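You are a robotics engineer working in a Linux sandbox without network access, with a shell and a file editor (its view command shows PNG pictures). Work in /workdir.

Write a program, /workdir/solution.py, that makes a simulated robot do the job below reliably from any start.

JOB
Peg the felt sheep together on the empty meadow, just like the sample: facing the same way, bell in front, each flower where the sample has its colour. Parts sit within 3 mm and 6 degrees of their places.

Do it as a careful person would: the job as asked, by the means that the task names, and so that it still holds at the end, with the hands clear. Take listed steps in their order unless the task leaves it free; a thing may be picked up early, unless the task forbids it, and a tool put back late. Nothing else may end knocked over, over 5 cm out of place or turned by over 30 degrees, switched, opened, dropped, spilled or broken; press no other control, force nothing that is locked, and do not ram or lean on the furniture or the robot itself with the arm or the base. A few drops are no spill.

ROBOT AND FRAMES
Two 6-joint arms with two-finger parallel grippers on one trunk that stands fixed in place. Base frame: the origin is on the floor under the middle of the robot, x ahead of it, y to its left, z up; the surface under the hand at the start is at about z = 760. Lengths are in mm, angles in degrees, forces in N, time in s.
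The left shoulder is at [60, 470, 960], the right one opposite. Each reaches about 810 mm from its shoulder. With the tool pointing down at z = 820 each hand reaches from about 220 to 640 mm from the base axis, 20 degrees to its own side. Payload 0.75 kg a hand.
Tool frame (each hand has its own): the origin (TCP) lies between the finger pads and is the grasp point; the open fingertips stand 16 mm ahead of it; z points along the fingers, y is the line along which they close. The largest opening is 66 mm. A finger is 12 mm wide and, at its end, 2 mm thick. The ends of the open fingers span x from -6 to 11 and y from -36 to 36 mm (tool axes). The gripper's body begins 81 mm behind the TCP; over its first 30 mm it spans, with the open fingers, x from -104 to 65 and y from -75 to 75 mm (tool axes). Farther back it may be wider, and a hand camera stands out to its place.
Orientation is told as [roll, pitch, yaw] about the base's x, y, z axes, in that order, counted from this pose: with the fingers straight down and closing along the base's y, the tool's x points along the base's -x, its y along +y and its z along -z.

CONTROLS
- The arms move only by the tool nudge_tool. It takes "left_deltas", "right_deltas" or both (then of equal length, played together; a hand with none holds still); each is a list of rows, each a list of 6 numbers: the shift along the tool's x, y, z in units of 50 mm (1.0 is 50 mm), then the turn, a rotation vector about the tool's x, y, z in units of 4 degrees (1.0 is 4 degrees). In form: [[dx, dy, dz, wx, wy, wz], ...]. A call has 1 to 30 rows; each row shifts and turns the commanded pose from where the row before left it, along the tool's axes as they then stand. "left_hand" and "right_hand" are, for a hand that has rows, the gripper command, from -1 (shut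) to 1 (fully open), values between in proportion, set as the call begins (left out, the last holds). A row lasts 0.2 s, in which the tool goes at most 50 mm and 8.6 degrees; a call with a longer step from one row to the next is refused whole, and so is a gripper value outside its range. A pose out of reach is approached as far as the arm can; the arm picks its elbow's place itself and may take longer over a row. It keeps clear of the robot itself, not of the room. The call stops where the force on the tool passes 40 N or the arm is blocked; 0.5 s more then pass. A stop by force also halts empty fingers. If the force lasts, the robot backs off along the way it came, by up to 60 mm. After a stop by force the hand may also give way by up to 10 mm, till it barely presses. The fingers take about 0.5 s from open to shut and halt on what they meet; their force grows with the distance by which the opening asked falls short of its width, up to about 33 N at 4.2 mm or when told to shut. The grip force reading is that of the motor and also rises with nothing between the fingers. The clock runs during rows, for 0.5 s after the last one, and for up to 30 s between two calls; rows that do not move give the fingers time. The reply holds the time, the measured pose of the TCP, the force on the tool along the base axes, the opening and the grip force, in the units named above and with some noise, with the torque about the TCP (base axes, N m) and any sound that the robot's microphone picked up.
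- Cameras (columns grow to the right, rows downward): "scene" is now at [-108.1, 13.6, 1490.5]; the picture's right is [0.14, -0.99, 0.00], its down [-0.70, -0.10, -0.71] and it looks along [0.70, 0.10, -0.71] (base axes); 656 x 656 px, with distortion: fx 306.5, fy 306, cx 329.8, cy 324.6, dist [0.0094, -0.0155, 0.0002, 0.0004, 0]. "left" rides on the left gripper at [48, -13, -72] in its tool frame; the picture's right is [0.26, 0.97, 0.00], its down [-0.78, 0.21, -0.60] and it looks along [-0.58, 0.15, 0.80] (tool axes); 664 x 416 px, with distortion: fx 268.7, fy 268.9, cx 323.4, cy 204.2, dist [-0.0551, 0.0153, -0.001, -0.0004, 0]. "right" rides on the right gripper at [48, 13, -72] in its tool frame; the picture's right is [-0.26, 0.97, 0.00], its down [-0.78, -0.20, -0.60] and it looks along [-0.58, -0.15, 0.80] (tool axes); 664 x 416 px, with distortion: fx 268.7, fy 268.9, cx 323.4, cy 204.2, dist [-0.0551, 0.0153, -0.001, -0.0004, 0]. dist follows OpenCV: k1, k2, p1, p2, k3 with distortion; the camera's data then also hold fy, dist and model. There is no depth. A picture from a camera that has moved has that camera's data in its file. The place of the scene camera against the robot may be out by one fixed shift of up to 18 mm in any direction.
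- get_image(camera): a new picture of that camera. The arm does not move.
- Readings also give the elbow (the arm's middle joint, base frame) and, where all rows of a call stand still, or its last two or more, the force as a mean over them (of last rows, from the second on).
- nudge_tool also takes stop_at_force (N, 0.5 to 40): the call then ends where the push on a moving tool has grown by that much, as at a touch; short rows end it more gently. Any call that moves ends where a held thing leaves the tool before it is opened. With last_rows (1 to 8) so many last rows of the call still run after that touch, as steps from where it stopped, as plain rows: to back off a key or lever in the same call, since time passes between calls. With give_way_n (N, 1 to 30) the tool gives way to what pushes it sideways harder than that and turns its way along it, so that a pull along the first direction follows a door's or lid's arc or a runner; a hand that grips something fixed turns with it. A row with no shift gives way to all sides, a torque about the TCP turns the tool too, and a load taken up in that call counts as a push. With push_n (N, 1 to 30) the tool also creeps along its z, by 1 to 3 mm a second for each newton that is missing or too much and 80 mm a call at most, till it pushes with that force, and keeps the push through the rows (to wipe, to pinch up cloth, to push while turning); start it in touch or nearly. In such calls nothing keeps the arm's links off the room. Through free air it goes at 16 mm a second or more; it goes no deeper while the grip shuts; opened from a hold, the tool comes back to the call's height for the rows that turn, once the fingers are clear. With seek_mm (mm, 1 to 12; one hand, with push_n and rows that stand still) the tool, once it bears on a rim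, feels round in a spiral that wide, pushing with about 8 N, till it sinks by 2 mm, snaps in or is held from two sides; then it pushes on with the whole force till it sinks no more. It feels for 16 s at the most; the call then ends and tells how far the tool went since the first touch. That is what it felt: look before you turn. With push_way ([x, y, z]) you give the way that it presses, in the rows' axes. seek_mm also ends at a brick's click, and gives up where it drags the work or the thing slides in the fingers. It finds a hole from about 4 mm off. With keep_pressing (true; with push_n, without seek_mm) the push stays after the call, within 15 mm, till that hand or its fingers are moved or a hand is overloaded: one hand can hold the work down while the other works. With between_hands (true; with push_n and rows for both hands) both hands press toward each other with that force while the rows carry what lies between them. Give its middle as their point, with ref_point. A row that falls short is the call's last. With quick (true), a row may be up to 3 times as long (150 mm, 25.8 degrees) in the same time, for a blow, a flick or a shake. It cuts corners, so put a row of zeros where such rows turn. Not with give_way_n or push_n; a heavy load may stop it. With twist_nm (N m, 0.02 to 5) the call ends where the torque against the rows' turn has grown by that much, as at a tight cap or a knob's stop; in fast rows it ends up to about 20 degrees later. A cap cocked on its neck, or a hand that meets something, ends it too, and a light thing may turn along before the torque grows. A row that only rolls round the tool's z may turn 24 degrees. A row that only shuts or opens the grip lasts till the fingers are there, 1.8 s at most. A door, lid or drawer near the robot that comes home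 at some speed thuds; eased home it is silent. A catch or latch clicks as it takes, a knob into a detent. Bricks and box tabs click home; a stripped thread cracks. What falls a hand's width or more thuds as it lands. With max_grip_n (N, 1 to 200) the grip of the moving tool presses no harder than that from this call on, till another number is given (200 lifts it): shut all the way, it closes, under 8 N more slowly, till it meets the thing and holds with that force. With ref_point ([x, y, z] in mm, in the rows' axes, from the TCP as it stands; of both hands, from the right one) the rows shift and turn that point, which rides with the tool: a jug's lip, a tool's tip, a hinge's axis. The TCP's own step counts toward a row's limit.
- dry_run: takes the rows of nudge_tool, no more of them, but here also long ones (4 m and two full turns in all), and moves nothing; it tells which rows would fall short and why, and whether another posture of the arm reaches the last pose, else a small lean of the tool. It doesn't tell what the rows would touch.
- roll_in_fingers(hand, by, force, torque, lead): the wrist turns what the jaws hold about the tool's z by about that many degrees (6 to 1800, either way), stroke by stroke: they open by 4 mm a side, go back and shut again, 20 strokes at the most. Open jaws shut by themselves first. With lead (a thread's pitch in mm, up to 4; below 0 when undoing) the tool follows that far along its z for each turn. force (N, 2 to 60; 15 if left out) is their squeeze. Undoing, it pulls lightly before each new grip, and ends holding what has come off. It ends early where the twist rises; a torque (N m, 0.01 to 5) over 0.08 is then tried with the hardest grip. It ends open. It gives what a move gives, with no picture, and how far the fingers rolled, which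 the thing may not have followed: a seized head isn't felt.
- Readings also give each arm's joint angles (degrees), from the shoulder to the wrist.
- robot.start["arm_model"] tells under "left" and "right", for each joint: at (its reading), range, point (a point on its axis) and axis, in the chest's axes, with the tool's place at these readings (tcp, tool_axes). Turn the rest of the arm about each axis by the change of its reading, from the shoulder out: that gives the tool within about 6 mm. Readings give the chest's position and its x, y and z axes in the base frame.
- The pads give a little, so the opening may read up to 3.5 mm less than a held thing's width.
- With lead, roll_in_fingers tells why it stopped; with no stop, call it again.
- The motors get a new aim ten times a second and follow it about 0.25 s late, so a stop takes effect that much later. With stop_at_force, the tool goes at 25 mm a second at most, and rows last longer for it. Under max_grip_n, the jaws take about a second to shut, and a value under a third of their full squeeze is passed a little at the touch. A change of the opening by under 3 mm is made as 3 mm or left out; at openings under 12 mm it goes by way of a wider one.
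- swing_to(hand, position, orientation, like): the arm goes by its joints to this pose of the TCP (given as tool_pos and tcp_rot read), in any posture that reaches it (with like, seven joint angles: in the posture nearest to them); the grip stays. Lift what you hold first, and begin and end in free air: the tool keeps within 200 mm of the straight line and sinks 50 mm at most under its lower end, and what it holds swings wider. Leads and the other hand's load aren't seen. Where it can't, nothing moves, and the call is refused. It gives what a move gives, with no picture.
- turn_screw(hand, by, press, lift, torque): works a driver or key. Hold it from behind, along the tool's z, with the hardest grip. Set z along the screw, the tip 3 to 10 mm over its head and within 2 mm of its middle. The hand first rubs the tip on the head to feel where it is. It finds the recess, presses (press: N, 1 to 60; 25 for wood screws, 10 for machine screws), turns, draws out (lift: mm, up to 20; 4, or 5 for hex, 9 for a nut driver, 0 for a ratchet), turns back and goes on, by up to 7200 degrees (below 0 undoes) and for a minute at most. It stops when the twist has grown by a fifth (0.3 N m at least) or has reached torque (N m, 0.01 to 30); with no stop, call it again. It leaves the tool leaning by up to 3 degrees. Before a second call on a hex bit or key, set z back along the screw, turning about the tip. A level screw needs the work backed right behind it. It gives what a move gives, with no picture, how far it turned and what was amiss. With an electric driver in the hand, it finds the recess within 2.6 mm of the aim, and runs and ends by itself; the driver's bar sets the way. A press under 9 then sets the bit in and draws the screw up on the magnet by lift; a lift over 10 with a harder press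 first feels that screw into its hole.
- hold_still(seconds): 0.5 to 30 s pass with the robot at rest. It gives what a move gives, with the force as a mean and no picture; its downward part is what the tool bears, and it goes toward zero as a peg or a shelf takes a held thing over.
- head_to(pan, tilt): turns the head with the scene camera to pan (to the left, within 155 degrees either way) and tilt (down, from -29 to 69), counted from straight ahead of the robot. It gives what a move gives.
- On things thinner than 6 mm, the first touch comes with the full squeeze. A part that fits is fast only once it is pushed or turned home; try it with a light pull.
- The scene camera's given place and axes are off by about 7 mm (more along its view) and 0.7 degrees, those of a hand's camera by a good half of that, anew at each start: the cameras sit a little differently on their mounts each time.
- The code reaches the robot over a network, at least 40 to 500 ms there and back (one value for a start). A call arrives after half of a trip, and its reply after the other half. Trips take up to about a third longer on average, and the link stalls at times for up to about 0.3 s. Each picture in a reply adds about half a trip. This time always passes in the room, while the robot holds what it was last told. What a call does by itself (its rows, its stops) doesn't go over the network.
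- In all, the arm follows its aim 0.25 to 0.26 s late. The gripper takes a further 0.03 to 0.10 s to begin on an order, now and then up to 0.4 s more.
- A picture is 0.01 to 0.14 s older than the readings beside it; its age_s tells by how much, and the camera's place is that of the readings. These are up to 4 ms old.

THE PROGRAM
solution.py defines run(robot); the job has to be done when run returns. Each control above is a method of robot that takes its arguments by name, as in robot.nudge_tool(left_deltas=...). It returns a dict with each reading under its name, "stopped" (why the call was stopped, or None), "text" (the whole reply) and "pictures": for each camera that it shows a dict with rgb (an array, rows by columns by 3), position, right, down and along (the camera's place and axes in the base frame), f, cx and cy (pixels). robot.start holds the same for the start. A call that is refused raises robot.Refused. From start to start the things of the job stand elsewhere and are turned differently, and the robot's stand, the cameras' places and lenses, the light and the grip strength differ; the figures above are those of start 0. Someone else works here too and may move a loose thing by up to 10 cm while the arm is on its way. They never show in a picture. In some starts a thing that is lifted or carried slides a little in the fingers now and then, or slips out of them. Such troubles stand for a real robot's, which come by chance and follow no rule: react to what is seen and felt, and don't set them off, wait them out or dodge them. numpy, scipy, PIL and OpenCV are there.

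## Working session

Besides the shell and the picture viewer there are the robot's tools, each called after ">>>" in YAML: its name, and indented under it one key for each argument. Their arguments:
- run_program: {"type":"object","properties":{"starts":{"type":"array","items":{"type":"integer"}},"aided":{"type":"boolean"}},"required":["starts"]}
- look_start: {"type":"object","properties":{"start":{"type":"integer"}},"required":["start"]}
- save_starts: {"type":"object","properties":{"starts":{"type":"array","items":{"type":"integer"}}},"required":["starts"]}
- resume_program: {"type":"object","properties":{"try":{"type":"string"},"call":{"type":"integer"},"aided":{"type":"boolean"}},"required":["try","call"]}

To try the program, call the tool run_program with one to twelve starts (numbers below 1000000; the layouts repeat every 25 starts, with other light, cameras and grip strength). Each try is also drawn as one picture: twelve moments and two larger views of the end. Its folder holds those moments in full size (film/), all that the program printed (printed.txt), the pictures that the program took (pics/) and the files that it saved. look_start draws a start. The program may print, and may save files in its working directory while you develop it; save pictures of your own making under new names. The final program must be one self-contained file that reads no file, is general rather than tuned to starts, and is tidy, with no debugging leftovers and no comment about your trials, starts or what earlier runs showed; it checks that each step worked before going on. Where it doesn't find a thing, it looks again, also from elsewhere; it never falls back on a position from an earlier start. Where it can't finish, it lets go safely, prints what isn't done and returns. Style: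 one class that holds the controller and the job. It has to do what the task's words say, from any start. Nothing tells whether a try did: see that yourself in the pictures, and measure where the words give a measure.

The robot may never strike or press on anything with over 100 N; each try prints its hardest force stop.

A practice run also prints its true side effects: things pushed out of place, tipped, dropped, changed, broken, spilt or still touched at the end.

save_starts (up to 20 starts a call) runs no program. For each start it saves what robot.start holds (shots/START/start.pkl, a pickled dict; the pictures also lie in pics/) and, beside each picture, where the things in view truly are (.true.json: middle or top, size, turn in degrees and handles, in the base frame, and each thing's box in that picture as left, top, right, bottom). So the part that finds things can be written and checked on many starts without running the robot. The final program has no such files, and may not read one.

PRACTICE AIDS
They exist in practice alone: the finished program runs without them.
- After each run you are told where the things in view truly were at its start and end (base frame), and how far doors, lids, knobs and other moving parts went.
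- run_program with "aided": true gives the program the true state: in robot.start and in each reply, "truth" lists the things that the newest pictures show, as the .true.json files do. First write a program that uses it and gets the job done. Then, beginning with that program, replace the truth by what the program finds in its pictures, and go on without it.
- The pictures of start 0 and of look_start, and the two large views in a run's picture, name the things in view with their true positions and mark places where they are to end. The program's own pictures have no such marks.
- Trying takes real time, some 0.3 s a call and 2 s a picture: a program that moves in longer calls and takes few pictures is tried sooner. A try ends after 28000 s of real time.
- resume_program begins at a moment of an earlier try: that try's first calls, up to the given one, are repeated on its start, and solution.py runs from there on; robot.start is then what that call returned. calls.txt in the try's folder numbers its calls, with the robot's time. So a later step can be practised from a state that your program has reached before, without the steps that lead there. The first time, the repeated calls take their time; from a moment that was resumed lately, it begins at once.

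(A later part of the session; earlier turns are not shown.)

```bash
cd /workdir && wc -l src/*.py && cat src/a_geom.py src/b_shapes.py
```

```text
  177 src/a_geom.py
  408 src/b_shapes.py
  385 src/c_vision.py
  261 src/e_motion.py
  234 src/f_survey.py
  115 src/g_plan.py
  303 src/h_job.py
 1883 total
"""Peg the felt sheep together on the empty meadow, like the sample.

Lengths are in mm, angles in degrees, poses are 4 x 4 matrices in the base frame.
"""
import contextlib
import functools
import itertools
from types import SimpleNamespace as Record

import cv2
import numpy as np
from scipy import ndimage
from scipy.optimize import least_squares
from scipy.spatial import ConvexHull
from scipy.spatial.transform import Rotation

TABLE = 760.0
HANDS = ("left", "right")
OTHER = {"left": "right", "right": "left"}
FULL_OPEN = 66.0


# ---------------------------------------------------------------- geometry

def shift(x=0.0, y=0.0, z=0.0):
    pose = np.eye(4)
    pose[:3, 3] = x, y, z
    return pose


def turn(axis, angle):
    """Rotation about one axis; an array of angles gives an array of poses."""
    angle = np.radians(angle)
    i, j = {"x": (1, 2), "y": (2, 0), "z": (0, 1)}[axis]
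    pose = np.zeros(np.shape(angle) + (4, 4)) + np.eye(4)
    pose[..., i, i] = pose[..., j, j] = np.cos(angle)
    pose[..., j, i] = np.sin(angle)
    pose[..., i, j] = -np.sin(angle)
    return pose


def twist(six):
    """Pose from a shift and a rotation vector."""
    pose = shift(*six[:3])
    pose[:3, :3] = Rotation.from_rotvec(np.radians(six[3:])).as_matrix()
    return pose


def untwist(pose):
    return np.r_[pose[:3, 3], np.degrees(Rotation.from_matrix(pose[:3, :3]).as_rotvec())]


def inv(pose):
    return np.linalg.inv(pose)


def carry(pose, points):
    """Points (n x 3) moved by one pose, or by each of an array of poses."""
    return np.asarray(points, float) @ np.swapaxes(pose[..., :3, :3], -1, -2) + (
        pose[..., None, :3, 3] if pose.ndim > 2 else pose[:3, 3])


def norm(vectors):
    return np.linalg.norm(vectors, axis=-1)


def wrap(angle):
    return (angle + 180.0) % 360.0 - 180.0


def heading(vector):
    return np.degrees(np.arctan2(vector[1], vector[0]))


def angle_between(a, b):
    return np.degrees(np.arccos(np.clip(np.sum(a * b, -1) / norm(a) / norm(b), -1, 1)))


def difference(pose, reference):
    """Shift and rotation, in base axes, that lead from the reference to the pose."""
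    return np.r_[pose[:3, 3] - reference[:3, 3], untwist(pose @ inv(reference))[3:]]


def blend(a, b, share):
    step = difference(b, a) * share
    return shift(*(a[:3, 3] + step[:3])) @ twist(np.r_[0, 0, 0, step[3:]]) @ shift(*-a[:3, 3]) @ a


def align(model, seen):
    """The level pose that lays the model's points best on those seen, and how far each is then off."""
    model, seen = (np.asarray(points, float)[:, :2] @ [1, 1j] for points in (model, seen))
    spin = np.exp(1j * np.angle(np.vdot(model - model.mean(), seen - seen.mean())))
    origin = seen.mean() - spin * model.mean()
    return shift(origin.real, origin.imag, TABLE) @ turn("z", np.angle(spin, True)), np.abs(origin + spin * model - seen)


def cheapest(bounds, extra, limit=500):
    """The index and the cost of the best choice, each of which costs its bound and an extra that is slow to find."""
    best = (None, np.inf)
    for k in np.argsort(bounds)[:limit]:
        if bounds[k] >= best[1]:
            break
        cost = bounds[k] + extra(k)
        if cost < best[1]:
            best = (k, cost)
    return best


def pointing(azimuth, lean, spin=0.0):
    """Tool orientation: the fingers lean from straight down toward the azimuth."""
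    return turn("z", azimuth) @ turn("y", -np.asarray(lean)) @ turn("z", spin) @ turn("y", 180.0)


# ---------------------------------------------------------------- arm kinematics

def arm_geometry(start, hand):
    """Link lengths and joint ranges of a six-joint arm with a spherical wrist."""
    model = start["arm_model"][hand]
    points = np.array(model["point"]) + start["chest position"]
    shoulder, elbow, wrist = points[1], points[3], points[5]
    bend = angle_between(elbow - shoulder, wrist - elbow) - model["at"][3]
    return Record(
        shoulder=shoulder, upper=norm(elbow - shoulder), fore=norm(wrist - elbow), crank=-bend,
        tool=norm(np.array(model["tcp"]) + start["chest position"] - wrist),
        sense=np.sign(model["axis"][0][2]), range=np.array(model["range"])[[0, 1, 3, 4, 5, 6]])


def forward(arm, joints):
    """Frames of the elbow, the wrist and the tool."""
    q = np.moveaxis(np.asarray(joints, float), -1, 0)
    elbow = (shift(*arm.shoulder) @ turn("z", arm.sense * q[0]) @ turn("y", q[1] + arm.crank)
             @ shift(z=arm.upper))
    wrist = elbow @ turn("y", q[2] - arm.crank) @ shift(z=arm.fore)
    tool = (wrist @ turn("z", arm.sense * q[3]) @ turn("y", q[4]) @ turn("z", arm.sense * q[5])
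            @ shift(z=arm.tool))
    return elbow, wrist, tool


def inverse(arm, tool):
    """Joint angles with the elbow up and the wrist bent down; NaN where out of reach."""
    reach = tool[..., :3, 3] - arm.tool * tool[..., :3, 2] - arm.shoulder
    azimuth = np.degrees(np.arctan2(reach[..., 1], reach[..., 0]))
    with np.errstate(invalid="ignore"):
        bend = np.arccos((norm(reach) ** 2 - arm.upper ** 2 - arm.fore ** 2) / (2 * arm.upper * arm.fore))
    upper = np.degrees(np.arctan2(norm(reach[..., :2]), reach[..., 2])
                       - np.arctan2(arm.fore * np.sin(bend), arm.upper + arm.fore * np.cos(bend)))
    bend = np.degrees(bend)
    rest = turn("y", -upper - bend) @ turn("z", -azimuth) @ tool
    return np.stack([
        arm.sense * azimuth, upper - arm.crank, bend + arm.crank,
        arm.sense * np.degrees(np.arctan2(rest[..., 1, 2], rest[..., 0, 2])),
        np.degrees(np.arccos(np.clip(rest[..., 2, 2], -1, 1))),
        arm.sense * np.degrees(np.arctan2(rest[..., 2, 1], -rest[..., 2, 0]))], -1)


def senses(path):
    """For each step of a path, the way in which each joint turns or has last turned."""
    ways = [np.zeros(6)]
    for step in np.diff(path, axis=0):
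        ways.append(np.where(np.abs(step) > 0.004, np.sign(step), ways[-1]))
    return np.array(ways[1:])


def read_pose(reply, hand):
    roll, pitch, yaw = reply[hand + "_tcp_rot"]
    return (shift(*reply[hand + "_tool_pos"]) @ turn("z", yaw) @ turn("y", pitch) @ turn("x", roll)
            @ turn("y", 180.0))


def read_joints(arm, reply, hand):
    """The joint angles that agree best with the rounded readings of both the joints and the tool."""
    joints = np.delete(reply[hand + "_joint angles"], 2)
    here, *moved = forward(arm, joints + np.r_[np.zeros((1, 6)), 0.01 * np.eye(6)])[2]
    weights = np.array([1, 1, 1, 0.7, 0.7, 0.7])
    rows = np.array([difference(pose, here) * weights / 0.01 for pose in moved]).T
    return joints + np.linalg.solve(rows.T @ rows + 2 * np.eye(6),
                                    rows.T @ (difference(read_pose(reply, hand), here) * weights))

# ---------------------------------------------------------------- shapes
# A shape is a list of convex pieces. A piece with a facing is a mark or a hole's mouth on another.

class Thing(Record):
    """A record that is equal to itself alone."""
    __eq__, __ne__, __hash__ = object.__eq__, object.__ne__, object.__hash__


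def piece(points, stuff, facing=None, on=0, trust=1.0, like=None):
    points = np.array(points, float)
    centre = (points.min(0) + points.max(0)) / 2
    solid = facing is None
    return Record(points=points, stuff=stuff, like=like or stuff, on=on, trust=trust, solid=solid, cloud=None,
                  facing=None if solid else np.array(facing, float), centre=centre,
                  radius=norm(points - centre).max(),
                  planes=np.unique(ConvexHull(points).equations.round(4), axis=0) if solid else None)


def ring(a, b=None, z=0.0, x=0.0, y=0.0, count=20):
    angle = np.linspace(0, 2 * np.pi, count, endpoint=False)
    grow = 2 / (1 + np.cos(np.pi / count))
    return np.c_[x + grow * a * np.cos(angle), y + grow * (b or a) * np.sin(angle), np.full(count, z)]


def turned(*profile, x=0.0, y=0.0):
    """Points of a round body from (height, radius) pairs."""
    return np.concatenate([ring(radius, z=z, x=x, y=y) for z, radius in profile])


def squared(*profile, x=0.0, y=0.0):
    """Points of a four-sided body from (height, half length, half width) triples."""
    return np.array([(x + i * a, y + j * b, z) for z, a, b in profile for i in (-1, 1) for j in (-1, 1)])


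def ovoid(radii, centre=(0, 0, 0), power=2.0, count=140):
    k = np.arange(count) + 0.5
    z = 1 - 2 * k / count
    ways = np.c_[np.sqrt(1 - z * z) * np.cos(2.39996 * k), np.sqrt(1 - z * z) * np.sin(2.39996 * k), z]
    ways /= np.sum(np.abs(ways) ** power, 1)[:, None] ** (1 / power)
    return ways * (1 + 1.7 / count) * radii + centre


def place(shape, pose, doubt=(3, 3, 3, 3, 3, 3), floor=-np.inf):
    """A shape at a pose that may be out by the doubt, in the axes of its pivot; what lies below the floor is hidden."""
    return Thing(shape=shape, pose=pose, doubt=np.array(doubt, float), pivot=shift(*shape[0].centre), floor=floor)


def squashed(shape, middle, axis, factor):
    """A shape pressed flatter along an axis."""
    return [piece(old.points + np.outer((old.points - middle) @ axis, axis) * (factor - 1),
                  old.stuff, old.facing, old.on, old.trust, old.like) for old in shape]


def cloud(thing):
    """Points spread over a thing's surface, in the base frame."""
    solids = [piece for piece in thing.shape if piece.solid]
    for piece in solids:
        if piece.cloud is None:
            gap = np.clip(piece.radius / 12, 3, 9)
            patches = []
            for corners in piece.points[ConvexHull(piece.points).simplices]:
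                steps = int(norm(corners - np.roll(corners, 1, 0)).max() / gap * 1.5) + 1
                i, j = np.triu_indices(steps + 1)
                patches.append(np.c_[i, j - i, steps - j] @ corners / steps)
            points = np.concatenate(patches)
            piece.cloud = points[np.unique(np.round(points / gap), axis=0, return_index=True)[1]]
    return carry(thing.pose, np.concatenate([piece.cloud for piece in solids]))


def clearance(shape, pose, points, enough=40.0):
    """Least distance between a shape at this pose and the points; below zero where they overlap."""
    local = carry(inv(pose), points)
    least = enough
    for piece in shape:
        if piece.solid:
            near = local[np.sum((local - piece.centre) ** 2, 1) < (piece.radius + max(least, 0)) ** 2]
            if len(near):
                least = min(least, (near @ piece.planes[:, :3].T + piece.planes[:, 3]).max(1).min())
    return least


def lowest(shape, poses):
    return (poses[..., 2, :3] @ np.concatenate([piece.points for piece in shape]).T).min(-1) + poses[..., 2, 3]


@functools.lru_cache(None)
def gripper(opening):
    """The gripper about the point between its fingers; the first four pieces are the fingers."""
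    tip = [(x, y, FINGERTIP) for x in (-5, 5) for y in (0, 1.7)]
    middle = [(-16.3, 3, -16), (13.8, 3, -16), (-14, 15.5, -16), (11.4, 15.3, -16)]
    root = [(x, y, z) for x, z in ((-33, -52), (-27, -82), (33, -45), (27, -82)) for y in (5, 29)]
    fingers = [piece((np.array(points) + [0, opening / 2, 0]) * [1, side, 1], stuff, like="finger")
               for side in (1, -1) for points, stuff in ((tip + middle, "finger"), (middle + root, None))]
    return fingers + GRIPPER_BODY


FINGERTIP = 16.0
GRIPPER_BODY = [piece(points, None, like="finger") for points in (
    squared((-81, 33, 76), (-112, 40, 76), x=-3),
    squared((-112, 30, 28), (-220, 34, 34), x=-3),
    squared((-62, 14, 24), (-98, 20, 24), x=48),
    squared((-106, 12, 24), (-125, 38, 24), (-162, 38, 24), x=-70) + np.repeat([[-25, 0, 0], [0, 0, 0]], [4, 8], 0))]
FOREARM = [piece(turned((-330, 42), (30, 42)), None, like="finger")]
UP, DOWN = (0, 0, 1), (0, 0, -1)
LEG_HOLES = [(8 + i * 19, 14 + j * 11) for i in (-1, 1) for j in (-1, 1)]
FLOWER_HOLES = [(-54, -12), (-24, -35), (14, -38), (48, -25)]
MEADOW_TOP = 20.0
MEADOW = [
    piece(np.r_[ring(68.6, 51, z=MEADOW_TOP, count=40), ring(70.1, 52.5, z=17.9, count=40)], "grass", trust=0.2),
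    piece(np.r_[ring(75, 57, count=30), ring(75, 57, z=16, count=30)], None, like="bark")
] + [piece(ring(radius, z=MEADOW_TOP, x=x, y=y), "not grass", UP)
     for holes, radius in ((LEG_HOLES, 6.0), (FLOWER_HOLES, 3.45)) for x, y in holes]


def mark(stuff, centre, azimuth, rise, points, on=0, trust=1.0):
    """A flat mark on a piece, looking toward this azimuth and this high above the level."""
    frame = shift(*centre) @ turn("z", azimuth) @ turn("y", 90 - rise)
    return piece(carry(frame, points), stuff, frame[:3, 2], on, trust)


def on_skull(points):
    """These points, lifted or lowered onto the top of the head."""
    inside = 1 - np.sum(((points[:, :2] - SKULL_CENTRE[:2]) / SKULL_RADII[:2]) ** 2, 1)
    return np.c_[points[:, :2], SKULL_CENTRE[2] + SKULL_RADII[2] * np.sqrt(inside)]


def flower(colour):
    petal = ovoid((4.2, 4.7, 4.2), (7.5, 0, 37.4), count=50)
    return [piece(turned((0, 2.4), (0.8, 2.9), (36, 2.9)), "stem")] + [
        piece(carry(turn("z", angle), petal), colour, trust=0.4) for angle in range(0, 360, 60)
    ] + [piece(ovoid((5, 5, 4.5), (0, 0, 38.5), count=50), None, like=colour)]


NECK, TAIL = -27.6, 32.5
SKULL_CENTRE, SKULL_RADII = np.array([3.9, 0, 15.9]), np.array([24.3, 18.2, 19.1])
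CROWN, EAR_SLOT = -2.0, (12.9, 9.6)
LEG = [piece(turned((0, 3.8), (2.6, 5.5), (53.4, 5.5), (56, 3.8)), "black")]
BODY = [
    piece(ovoid((44.1, 27.6, 22.2), (0, 0, 21.2), 3.9, 200), "wool", trust=0.1),
    piece(squared((46, 4.4, 4.4), (69.6, 4.4, 4.4), (70.5, 3.8, 3.8), x=NECK), "peg"),
    piece(turned((40, 14), (46, 14), x=NECK), None, like="wool"),
    mark("pit", (TAIL, 0, 42.5), 0, 78, ring(3.3, count=12))]
COLLAR = [
    piece(turned((0, 14), (1, 15), (7.7, 15), (8.7, 14)), "red", trust=0.5),
    piece(ovoid((4, 4, 4), (-18.6, 0, 4.5), count=80), "gold"),
    piece(squared((8.7, 4.7, 4.7)), "pit", UP)]
HEAD = [
    piece(np.maximum(ovoid(SKULL_RADII, SKULL_CENTRE), [-99, -99, 0]), "black", trust=0.4),
    piece(np.r_[ovoid((5.5, 9.8, 10.3), (-21.7, 0, 10.2)), ovoid((12.4, 14.4, 12.9), (-8.7, 0, 13.9))],
          "black", trust=0.4),
    piece(on_skull(ring(3.3, x=CROWN, count=12)), "pit", (-0.2, 0, 1)),
    mark("skin", (-26.9, 0, 13.8), 180, 20, ring(4.4, count=12), on=1)
] + [piece(on_skull(squared((0, 4.2, 2.5), x=EAR_SLOT[0], y=side * EAR_SLOT[1])), "pit", (0.1, 0.6 * side, 0.8))
     for side in (1, -1)
     ] + [mark("white", (-10.4, 12.1 * side, 23.2), 123 * side, 24, ring(4.6, count=12)) for side in (1, -1)]
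EAR = [
    piece(carry(shift(0, 11.8, 14.3) @ turn("x", -3.3), ovoid((7.8, 14.6, 5.0), power=2.2)), "black", trust=0.6),
    piece(squared((0, 3.3, 1.4), (1.3, 3.9, 2.0), (14, 3.9, 2.0)), "black"),
    mark("skin", (0, 14.7, 18.3), 90, 86.7, ring(9.4, 4.1, count=16))]
TUFT = [
    piece(ovoid((9.7, 9.7, 9.2), (0, 0, 19.7)), "wool", trust=0.2),
    piece(turned((0, 2.4), (0.8, 2.9), (14, 2.9)), "peg")]
COLOURS = ("yellow", "pink", "blue", "orange")
SHAPES = dict(leg=LEG, body=BODY, collar=COLLAR, head=HEAD, ear=EAR, tuft=TUFT,
              **{colour: flower(colour) for colour in COLOURS})
SIGN = [piece(squared((0, 45, 18.3), (36, 45, 0.5)), "wool", trust=0.5)]
RACK_TOP, RACK_FLOOR = 14.0, 4.0
RACK_WIDE_HOLES = [(x, y) for x in (0, 38) for y in (-20, 20)]
RACK_FLOWER_HOLES = [(x, y) for x in (117, 159) for y in (-20, 20)]
RACK_NARROW_HOLES = [(75, -20), (75, 20)] + RACK_FLOWER_HOLES
RACK = [piece(squared((0, 114, 40), (RACK_TOP, 114, 40), x=60), None, like="rack")] + [
    piece(ring(radius, z=RACK_TOP, x=x, y=y), "pit", UP)
    for holes, radius in ((RACK_WIDE_HOLES, 6.0), (RACK_NARROW_HOLES, 3.45)) for x, y in holes]
RACKED = ("leg",) + COLOURS

# For each kind of part: the stuff, middle and radius of its main blob, the turn about its axis after which it looks
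# the same (0: any), the force it is gripped with, and the pitch and roll in which it usually rests or may fall.
KINDS = dict(
    body=Record(stuff="wool", middle=(0, 0, 21), radius=28, period=360, squeeze=20,
                usual=[(0, 0)], fallen=[(0, 90), (0, -90), (90, 0), (-90, 0), (-155, 0)]),
    **{colour: Record(stuff=colour, middle=(0, 0, 37), radius=10, period=60, squeeze=6,
                      usual=[(0, 0)], fallen=[(0, 78), (180, 0)]) for colour in COLOURS},
    collar=Record(stuff="red", middle=(0, 0, 5), radius=14, period=360, squeeze=8, usual=[(0, 0)], fallen=[(0, 90)]),
    head=Record(stuff="black", middle=(0, 0, 15), radius=18, period=360, squeeze=15, usual=[(0, 0)],
                fallen=[(0, 90), (0, -90), (0, 180), (-20, 0), (0, 45), (0, -45), (0, 135), (0, -135)]),
    leg=Record(stuff="black", middle=(0, 0, 32), radius=6, period=0, squeeze=20, usual=[(0, 0)], fallen=[(90, 0)]),
    ear=Record(stuff="black", middle=(0, 10, 13), radius=9, period=360, squeeze=8,
               usual=[(12.6, -28.4), (-12.6, -28.4)], fallen=[(0, 0), (0, 180), (90, 0), (-90, 0)]),
    tuft=Record(stuff="wool", middle=(0, 0, 19.7), radius=9, period=0, squeeze=6, usual=[(0, 0)], fallen=[(70, 0)]))


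def resting(kind, tilts, spot, level, step=20):
    """Poses in which a part of this kind may rest on a level with its main blob over a spot."""
    info, poses = KINDS[kind], []
    for pitch, roll in tilts:
        period = info.period if (pitch, roll) in ((0, 0), (180, 0)) else 360
        for yaw in np.arange(0, max(period, 1), step):
            pose = turn("z", yaw) @ turn("x", roll) @ turn("y", pitch)
            poses.append(shift(*(spot[:2] - carry(pose, info.middle)[:2]), level - lowest(SHAPES[kind], pose)) @ pose)
    return poses


def merged(things, frame):
    """One shape, in this frame, made of several things; what lies below their floors is cut off."""
    shape = []
    for thing in things:
        first = len(shape)
        for old in thing.shape:
            points = carry(thing.pose, old.points)
            if old.solid and points[:, 2].max() > thing.floor + 1:
                points[:, 2] = np.maximum(points[:, 2], thing.floor - 2)
            facing = None if old.solid else frame[:3, :3].T @ thing.pose[:3, :3] @ old.facing
            shape.append(piece(carry(inv(frame), points), old.stuff, facing, old.on + first, old.trust, old.like))
    return shape


def move_with(things, pose):
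    """Let the first of these things go to this pose, and the others with it."""
    motion = pose @ inv(things[0].pose)
    for thing in things:
        thing.pose = motion @ thing.pose


def new_seat(kind, base, offset, depth, peck=3.5, tip=(0, 0, 0)):
    """A place for a part: its pose on a base, how deep it goes, how deep it is tried, and where its peg or hole is."""
    return Thing(kind=kind, base=base, offset=offset, depth=depth, peck=peck, tip=np.array(tip, float), part=None, tries=0)


def sheep_seats(ground, colours, facing):
    """The seats of all parts on the seat that holds the meadow, in stages; within a stage the order is free."""
    body = new_seat("body", ground, shift(*np.mean(LEG_HOLES, 0), 50) @ turn("z", facing), 12, 5)
    head = new_seat("head", body, shift(NECK - 10, 0, 54.5), 16, 4, (10, 0, 0))
    return [[*(new_seat("leg", ground, shift(*hole, 6), 14) for hole in LEG_HOLES),
             *(new_seat(colour, ground, shift(*hole, 6), 14) for colour, hole in zip(colours, FLOWER_HOLES))],
            [body], [new_seat("tuft", body, shift(TAIL, 0, 32), 10.5)],
            [new_seat("collar", body, shift(NECK, 0, 45.5), 25, 5)], [head],
            [new_seat("ear", head, shift(EAR_SLOT[0], side * EAR_SLOT[1], 22.7) @ turn("z", 90 - 90 * side), 8)
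             for side in (1, -1)],
            [new_seat("tuft", head, shift(CROWN, 0, 22), 12)]]


def seat_pose(seat):
    """Where a seat's part belongs, going by the nearest part below it that is there."""
    return (seat.base.part.pose if seat.base.part else seat_pose(seat.base)) @ seat.offset


def stand_in(seat):
    return place(SHAPES[seat.kind], seat_pose(seat))


def symmetries(kind):
    """The turns about its axis after which a part looks the same."""
    return turn("z", np.arange(0, 360, KINDS[kind].period or 15))


def mouth(seat, height=0.0):
    """The place where a part's peg or hole first meets its seat, or this high above it."""
    return carry(seat_pose(seat), seat.tip + [0, 0, seat.depth + height])


def seat_floor(seat):
    """The height below which a seated part is hidden."""
    return seat_pose(seat)[2, 3] + seat.depth + 2 if seat.kind in RACKED + ("ear", "tuft") else -np.inf


def seat_error(seat, pose):
    """How far, in mm and in degrees, a part at this pose is from its seat."""
    error = inv(seat_pose(seat)) @ pose
    keyed = KINDS[seat.kind].period == 360
    middle = np.array(KINDS[seat.kind].middle) * (0.5 if seat.kind in COLOURS else 1)
    return norm(carry(error, middle) - middle), norm(untwist(error)[3:]) if keyed else angle_between(error[:3, 2], UP)


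def grasp_set(kind):
    """Poses of the tool on a part, with their widths and costs.

    A contact is a point between the pads, the azimuths toward which the tool may lean, the width, a cost, and the
    places of the point on the pads: how far from their tips and how far below their middle."""
    every = range(0, 360, 15)
    contacts = {
        "leg": [((0, 0, 47), every, 11, 0, ((11, 0), (6, 0), (3.5, 0)))],
        "flower": [((0, 0, 37.4), range(0, 360, 60), 22, 0, ((9, 0), (5, 0))),
                   ((0, 0, 37.4), range(30, 360, 60), 23.4, 0.5, ((9, 0), (5, 0)))],
        "body": [((x, 0, 24), (0, 180), 55, abs(x) / 30, ((14, 0),)) for x in (0, -10, 10)],
        "collar": [((0, 0, 4.4), [a for a in every if abs(a % 180 - 90) > 35], 30, 0, ((3, 0), (3, 3))),
                   ((0, 0, 4.4), (60, 120, 240, 300), 30, 1.0, ((3, 0), (3, 3))),
                   ((-3.8, 0, 4.4), (90, 270), 37.6, 1.5, ((3, 0), (3, 3)))],
        "head": [((4, 0, 17), (0, 180), 36, 0, ((11, 0), (6, 0))),
                 ((4, 0, 17), (12, -12, 168, 192), 36.5, 0.6, ((11, 0), (6, 0))),
                 ((0.5, 0, 13), (90, 270), 55, 1.0, ((8, 0),))],
        "ear": [((0, 9.5, 14.4), (90, 270), 15.6, 0, ((6, 0), (3.5, 0), (3, 2.5))),
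                ((0, 10, 14.4), (75, 105, 255, 285), 16.5, 0.6, ((6, 0), (3.5, 0), (3, 2.5))),
                ((0, 11.8, 14.3), (0, 180, 10, -10, 170, 190), 29, 1.0, ((3, 0), (3, 2.5)))],
        "tuft": [((0, 0, 19.7), every, 19.4, 0, ((6.5, 0), (4, 0)))],
    }["flower" if kind in COLOURS else kind]
    rows = [(shift(*point) @ pointing(azimuth, lean) @ shift(-rise, 0, bite - FINGERTIP), point, width,
             cost + 0.3 * pads.index((bite, rise)))
            for point, azimuths, width, cost, pads in contacts
            for azimuth, lean, (bite, rise) in itertools.product(azimuths, range(0, 180, 5), pads)]
    if kind == "ear":
        for (pitch, roll), azimuth, lean in itertools.product(KINDS[kind].usual, every, range(0, 70, 10)):
            level = turn("y", -pitch) @ turn("x", -roll) @ pointing(azimuth, lean)
            rows.append((shift(0, 11, 14) @ level @ shift(-2, 0, 4 - FINGERTIP), (0, 11, 14),
                         np.ptp(EAR[0].points @ level[:3, 1]), 2.0))
    rows += [(pose @ turn("z", 180), *rest) for pose, *rest in rows]
    return Record(**dict(zip(("pose", "point", "width", "cost"), map(np.array, zip(*rows)))))


GRASPS = {kind: grasp_set(kind) for kind in KINDS}


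# ---------------------------------------------------------------- room for the gripper

CELL, MARGINS = 0.5, (0.5, 1.5, 3.0, 5.5, 10.0, 15.0)


def relief(things):
    """Maps of how high these things stand, each grown by one of the margins."""
    solids = [(carry(thing.pose, piece.points)[:, :2], piece.planes @ inv(thing.pose))
              for thing in things for piece in thing.shape if piece.solid]
    corners = np.concatenate([points for points, _ in solids])
    origin = corners.min(0) - 20
    heights = np.zeros(((corners.max(0) + 20 - origin) / CELL).astype(int), np.float32)
    for points, planes in solids:
        window = tuple(slice(int(span.min()), int(span.max()) + 1) for span in (points - origin).T / CELL)
        slope = np.where(np.abs(planes[:, 2]) < 1e-6, 1e-6, planes[:, 2])
        levels = -((origin + CELL * (np.stack(np.mgrid[window], -1) + 0.5)) @ planes[:, :2].T + planes[:, 3]) / slope
        top, bottom = levels[..., slope > 0].min(-1), levels[..., slope < 0].max(-1)
        heights[window] = np.maximum(heights[window], top * (top > bottom))
    maps = [heights]
    for step in np.diff(MARGINS, prepend=0):
        disc = cv2.getStructuringElement(cv2.MORPH_ELLIPSE, (round(2 * step / CELL) + 1,) * 2)
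        maps.append(cv2.dilate(maps[-1], disc) + np.float32(step))
    return Record(origin=origin, maps=np.stack(maps[1:], -1))


def headroom(land, points):
    """For each margin, how far a set of points could sink before it comes that near to the things of a relief."""
    cells = np.clip(((points[..., :2] - land.origin) / CELL).astype(int), 0, np.array(land.maps.shape[:2]) - 1)
    return (points[..., 2:].astype(np.float32) - land.maps[cells[..., 0], cells[..., 1]]).min(-2)


def thinned(shape, gap):
    points = cloud(place(shape, np.eye(4)))
    return points[np.unique(np.round(points / gap), axis=0, return_index=True)[1]]


FINGER_POINTS = np.r_[np.linspace((-5, 0, FINGERTIP), (5, 0, FINGERTIP), 5),
                      np.linspace((-5, 1.7, FINGERTIP), (5, 1.7, FINGERTIP), 5),
                      thinned(gripper(0)[:1], 3), thinned(gripper(0)[1:2], 10)]
BODY_POINTS = thinned(GRIPPER_BODY, 18)
OUTER_POINTS = np.concatenate([piece.points for piece in gripper(FULL_OPEN)])
BASE_EDGE, BASE_MARGIN = (150.0, 800.0), 42.0


def base_gap(poses):
    """How much farther the gripper is from the robot's base than the robot demands."""
    near = poses[..., 0, 3] < 380
    gap = np.full(near.shape, 99.0)
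    gap[near] = norm(np.maximum(carry(poses[near], OUTER_POINTS)[..., ::2] - BASE_EDGE, 0)).min(-1) - BASE_MARGIN
    return gap


def finger_points(poses, openings):
    points = FINGER_POINTS + np.multiply.outer(openings, [[0, 0.5, 0]])
    return carry(poses, np.concatenate([points, points * [1, -1, 1]], -2))


def withdrawn(poses, distance):
    """The tool raised by a distance, in the plane of its pads."""
    up = np.array(UP) - poses[..., :3, 1] * poses[..., 2:3, 1]
    moved = poses.copy()
    moved[..., :3, 3] += distance * up / norm(up)[..., None]
    return moved


def room_cost(land, poses, widths, play, spare=0.0):
    """What it costs that things are near the gripper as it holds these widths and opens by the play.

    It may stay higher by up to the spare; how much higher it has to stay is given too."""
    opened = np.minimum(widths + play, FULL_OPEN)
    points = np.concatenate([finger_points(poses, widths - 2), finger_points(poses, opened),
                             finger_points(withdrawn(poses, 14), opened)], -2)
    fingers, body = headroom(land, points)[..., :4], headroom(land, carry(poses, BODY_POINTS))[..., 3:]
    short = np.maximum(0, -np.minimum(fingers[..., 0], body[..., 0]))
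    near = -np.concatenate([fingers[..., 1:], body[..., 1:]], -1) - short[..., None]
    cost = np.clip(near / np.diff(MARGINS), 0, 1) @ [0.8, 0.5, 0.2, 1.0, 0.4] + 2.5 * short / max(spare, 1)
    return np.where((short <= spare) & (points[..., 2].min(-1) > TABLE + 0.4), cost, np.inf), short


def few(grasps, costs, count=60):
    """The cheapest of these grasps, with these costs."""
    chosen = [k for k in np.argsort(costs)[:count] if np.isfinite(costs[k])]
    return Record(pose=grasps.pose[chosen], point=grasps.point[chosen], width=grasps.width[chosen], cost=costs[chosen])


def least(costs, extra=0.0):
    """The least of the costs of both hands."""
    return min((each + extra).min(initial=np.inf) for each in costs.values())


def best_way(part, grasps, costs):
    """The cheapest of the grasps of both hands."""
    hand = min(costs, key=lambda hand: costs[hand].min(initial=np.inf))
    k = np.argmin(costs[hand])
    return Record(part=part, hand=hand, pose=grasps[hand].pose[k], point=grasps[hand].point[k],
                  width=grasps[hand].width[k], cost=costs[hand][k], rest=None)
```

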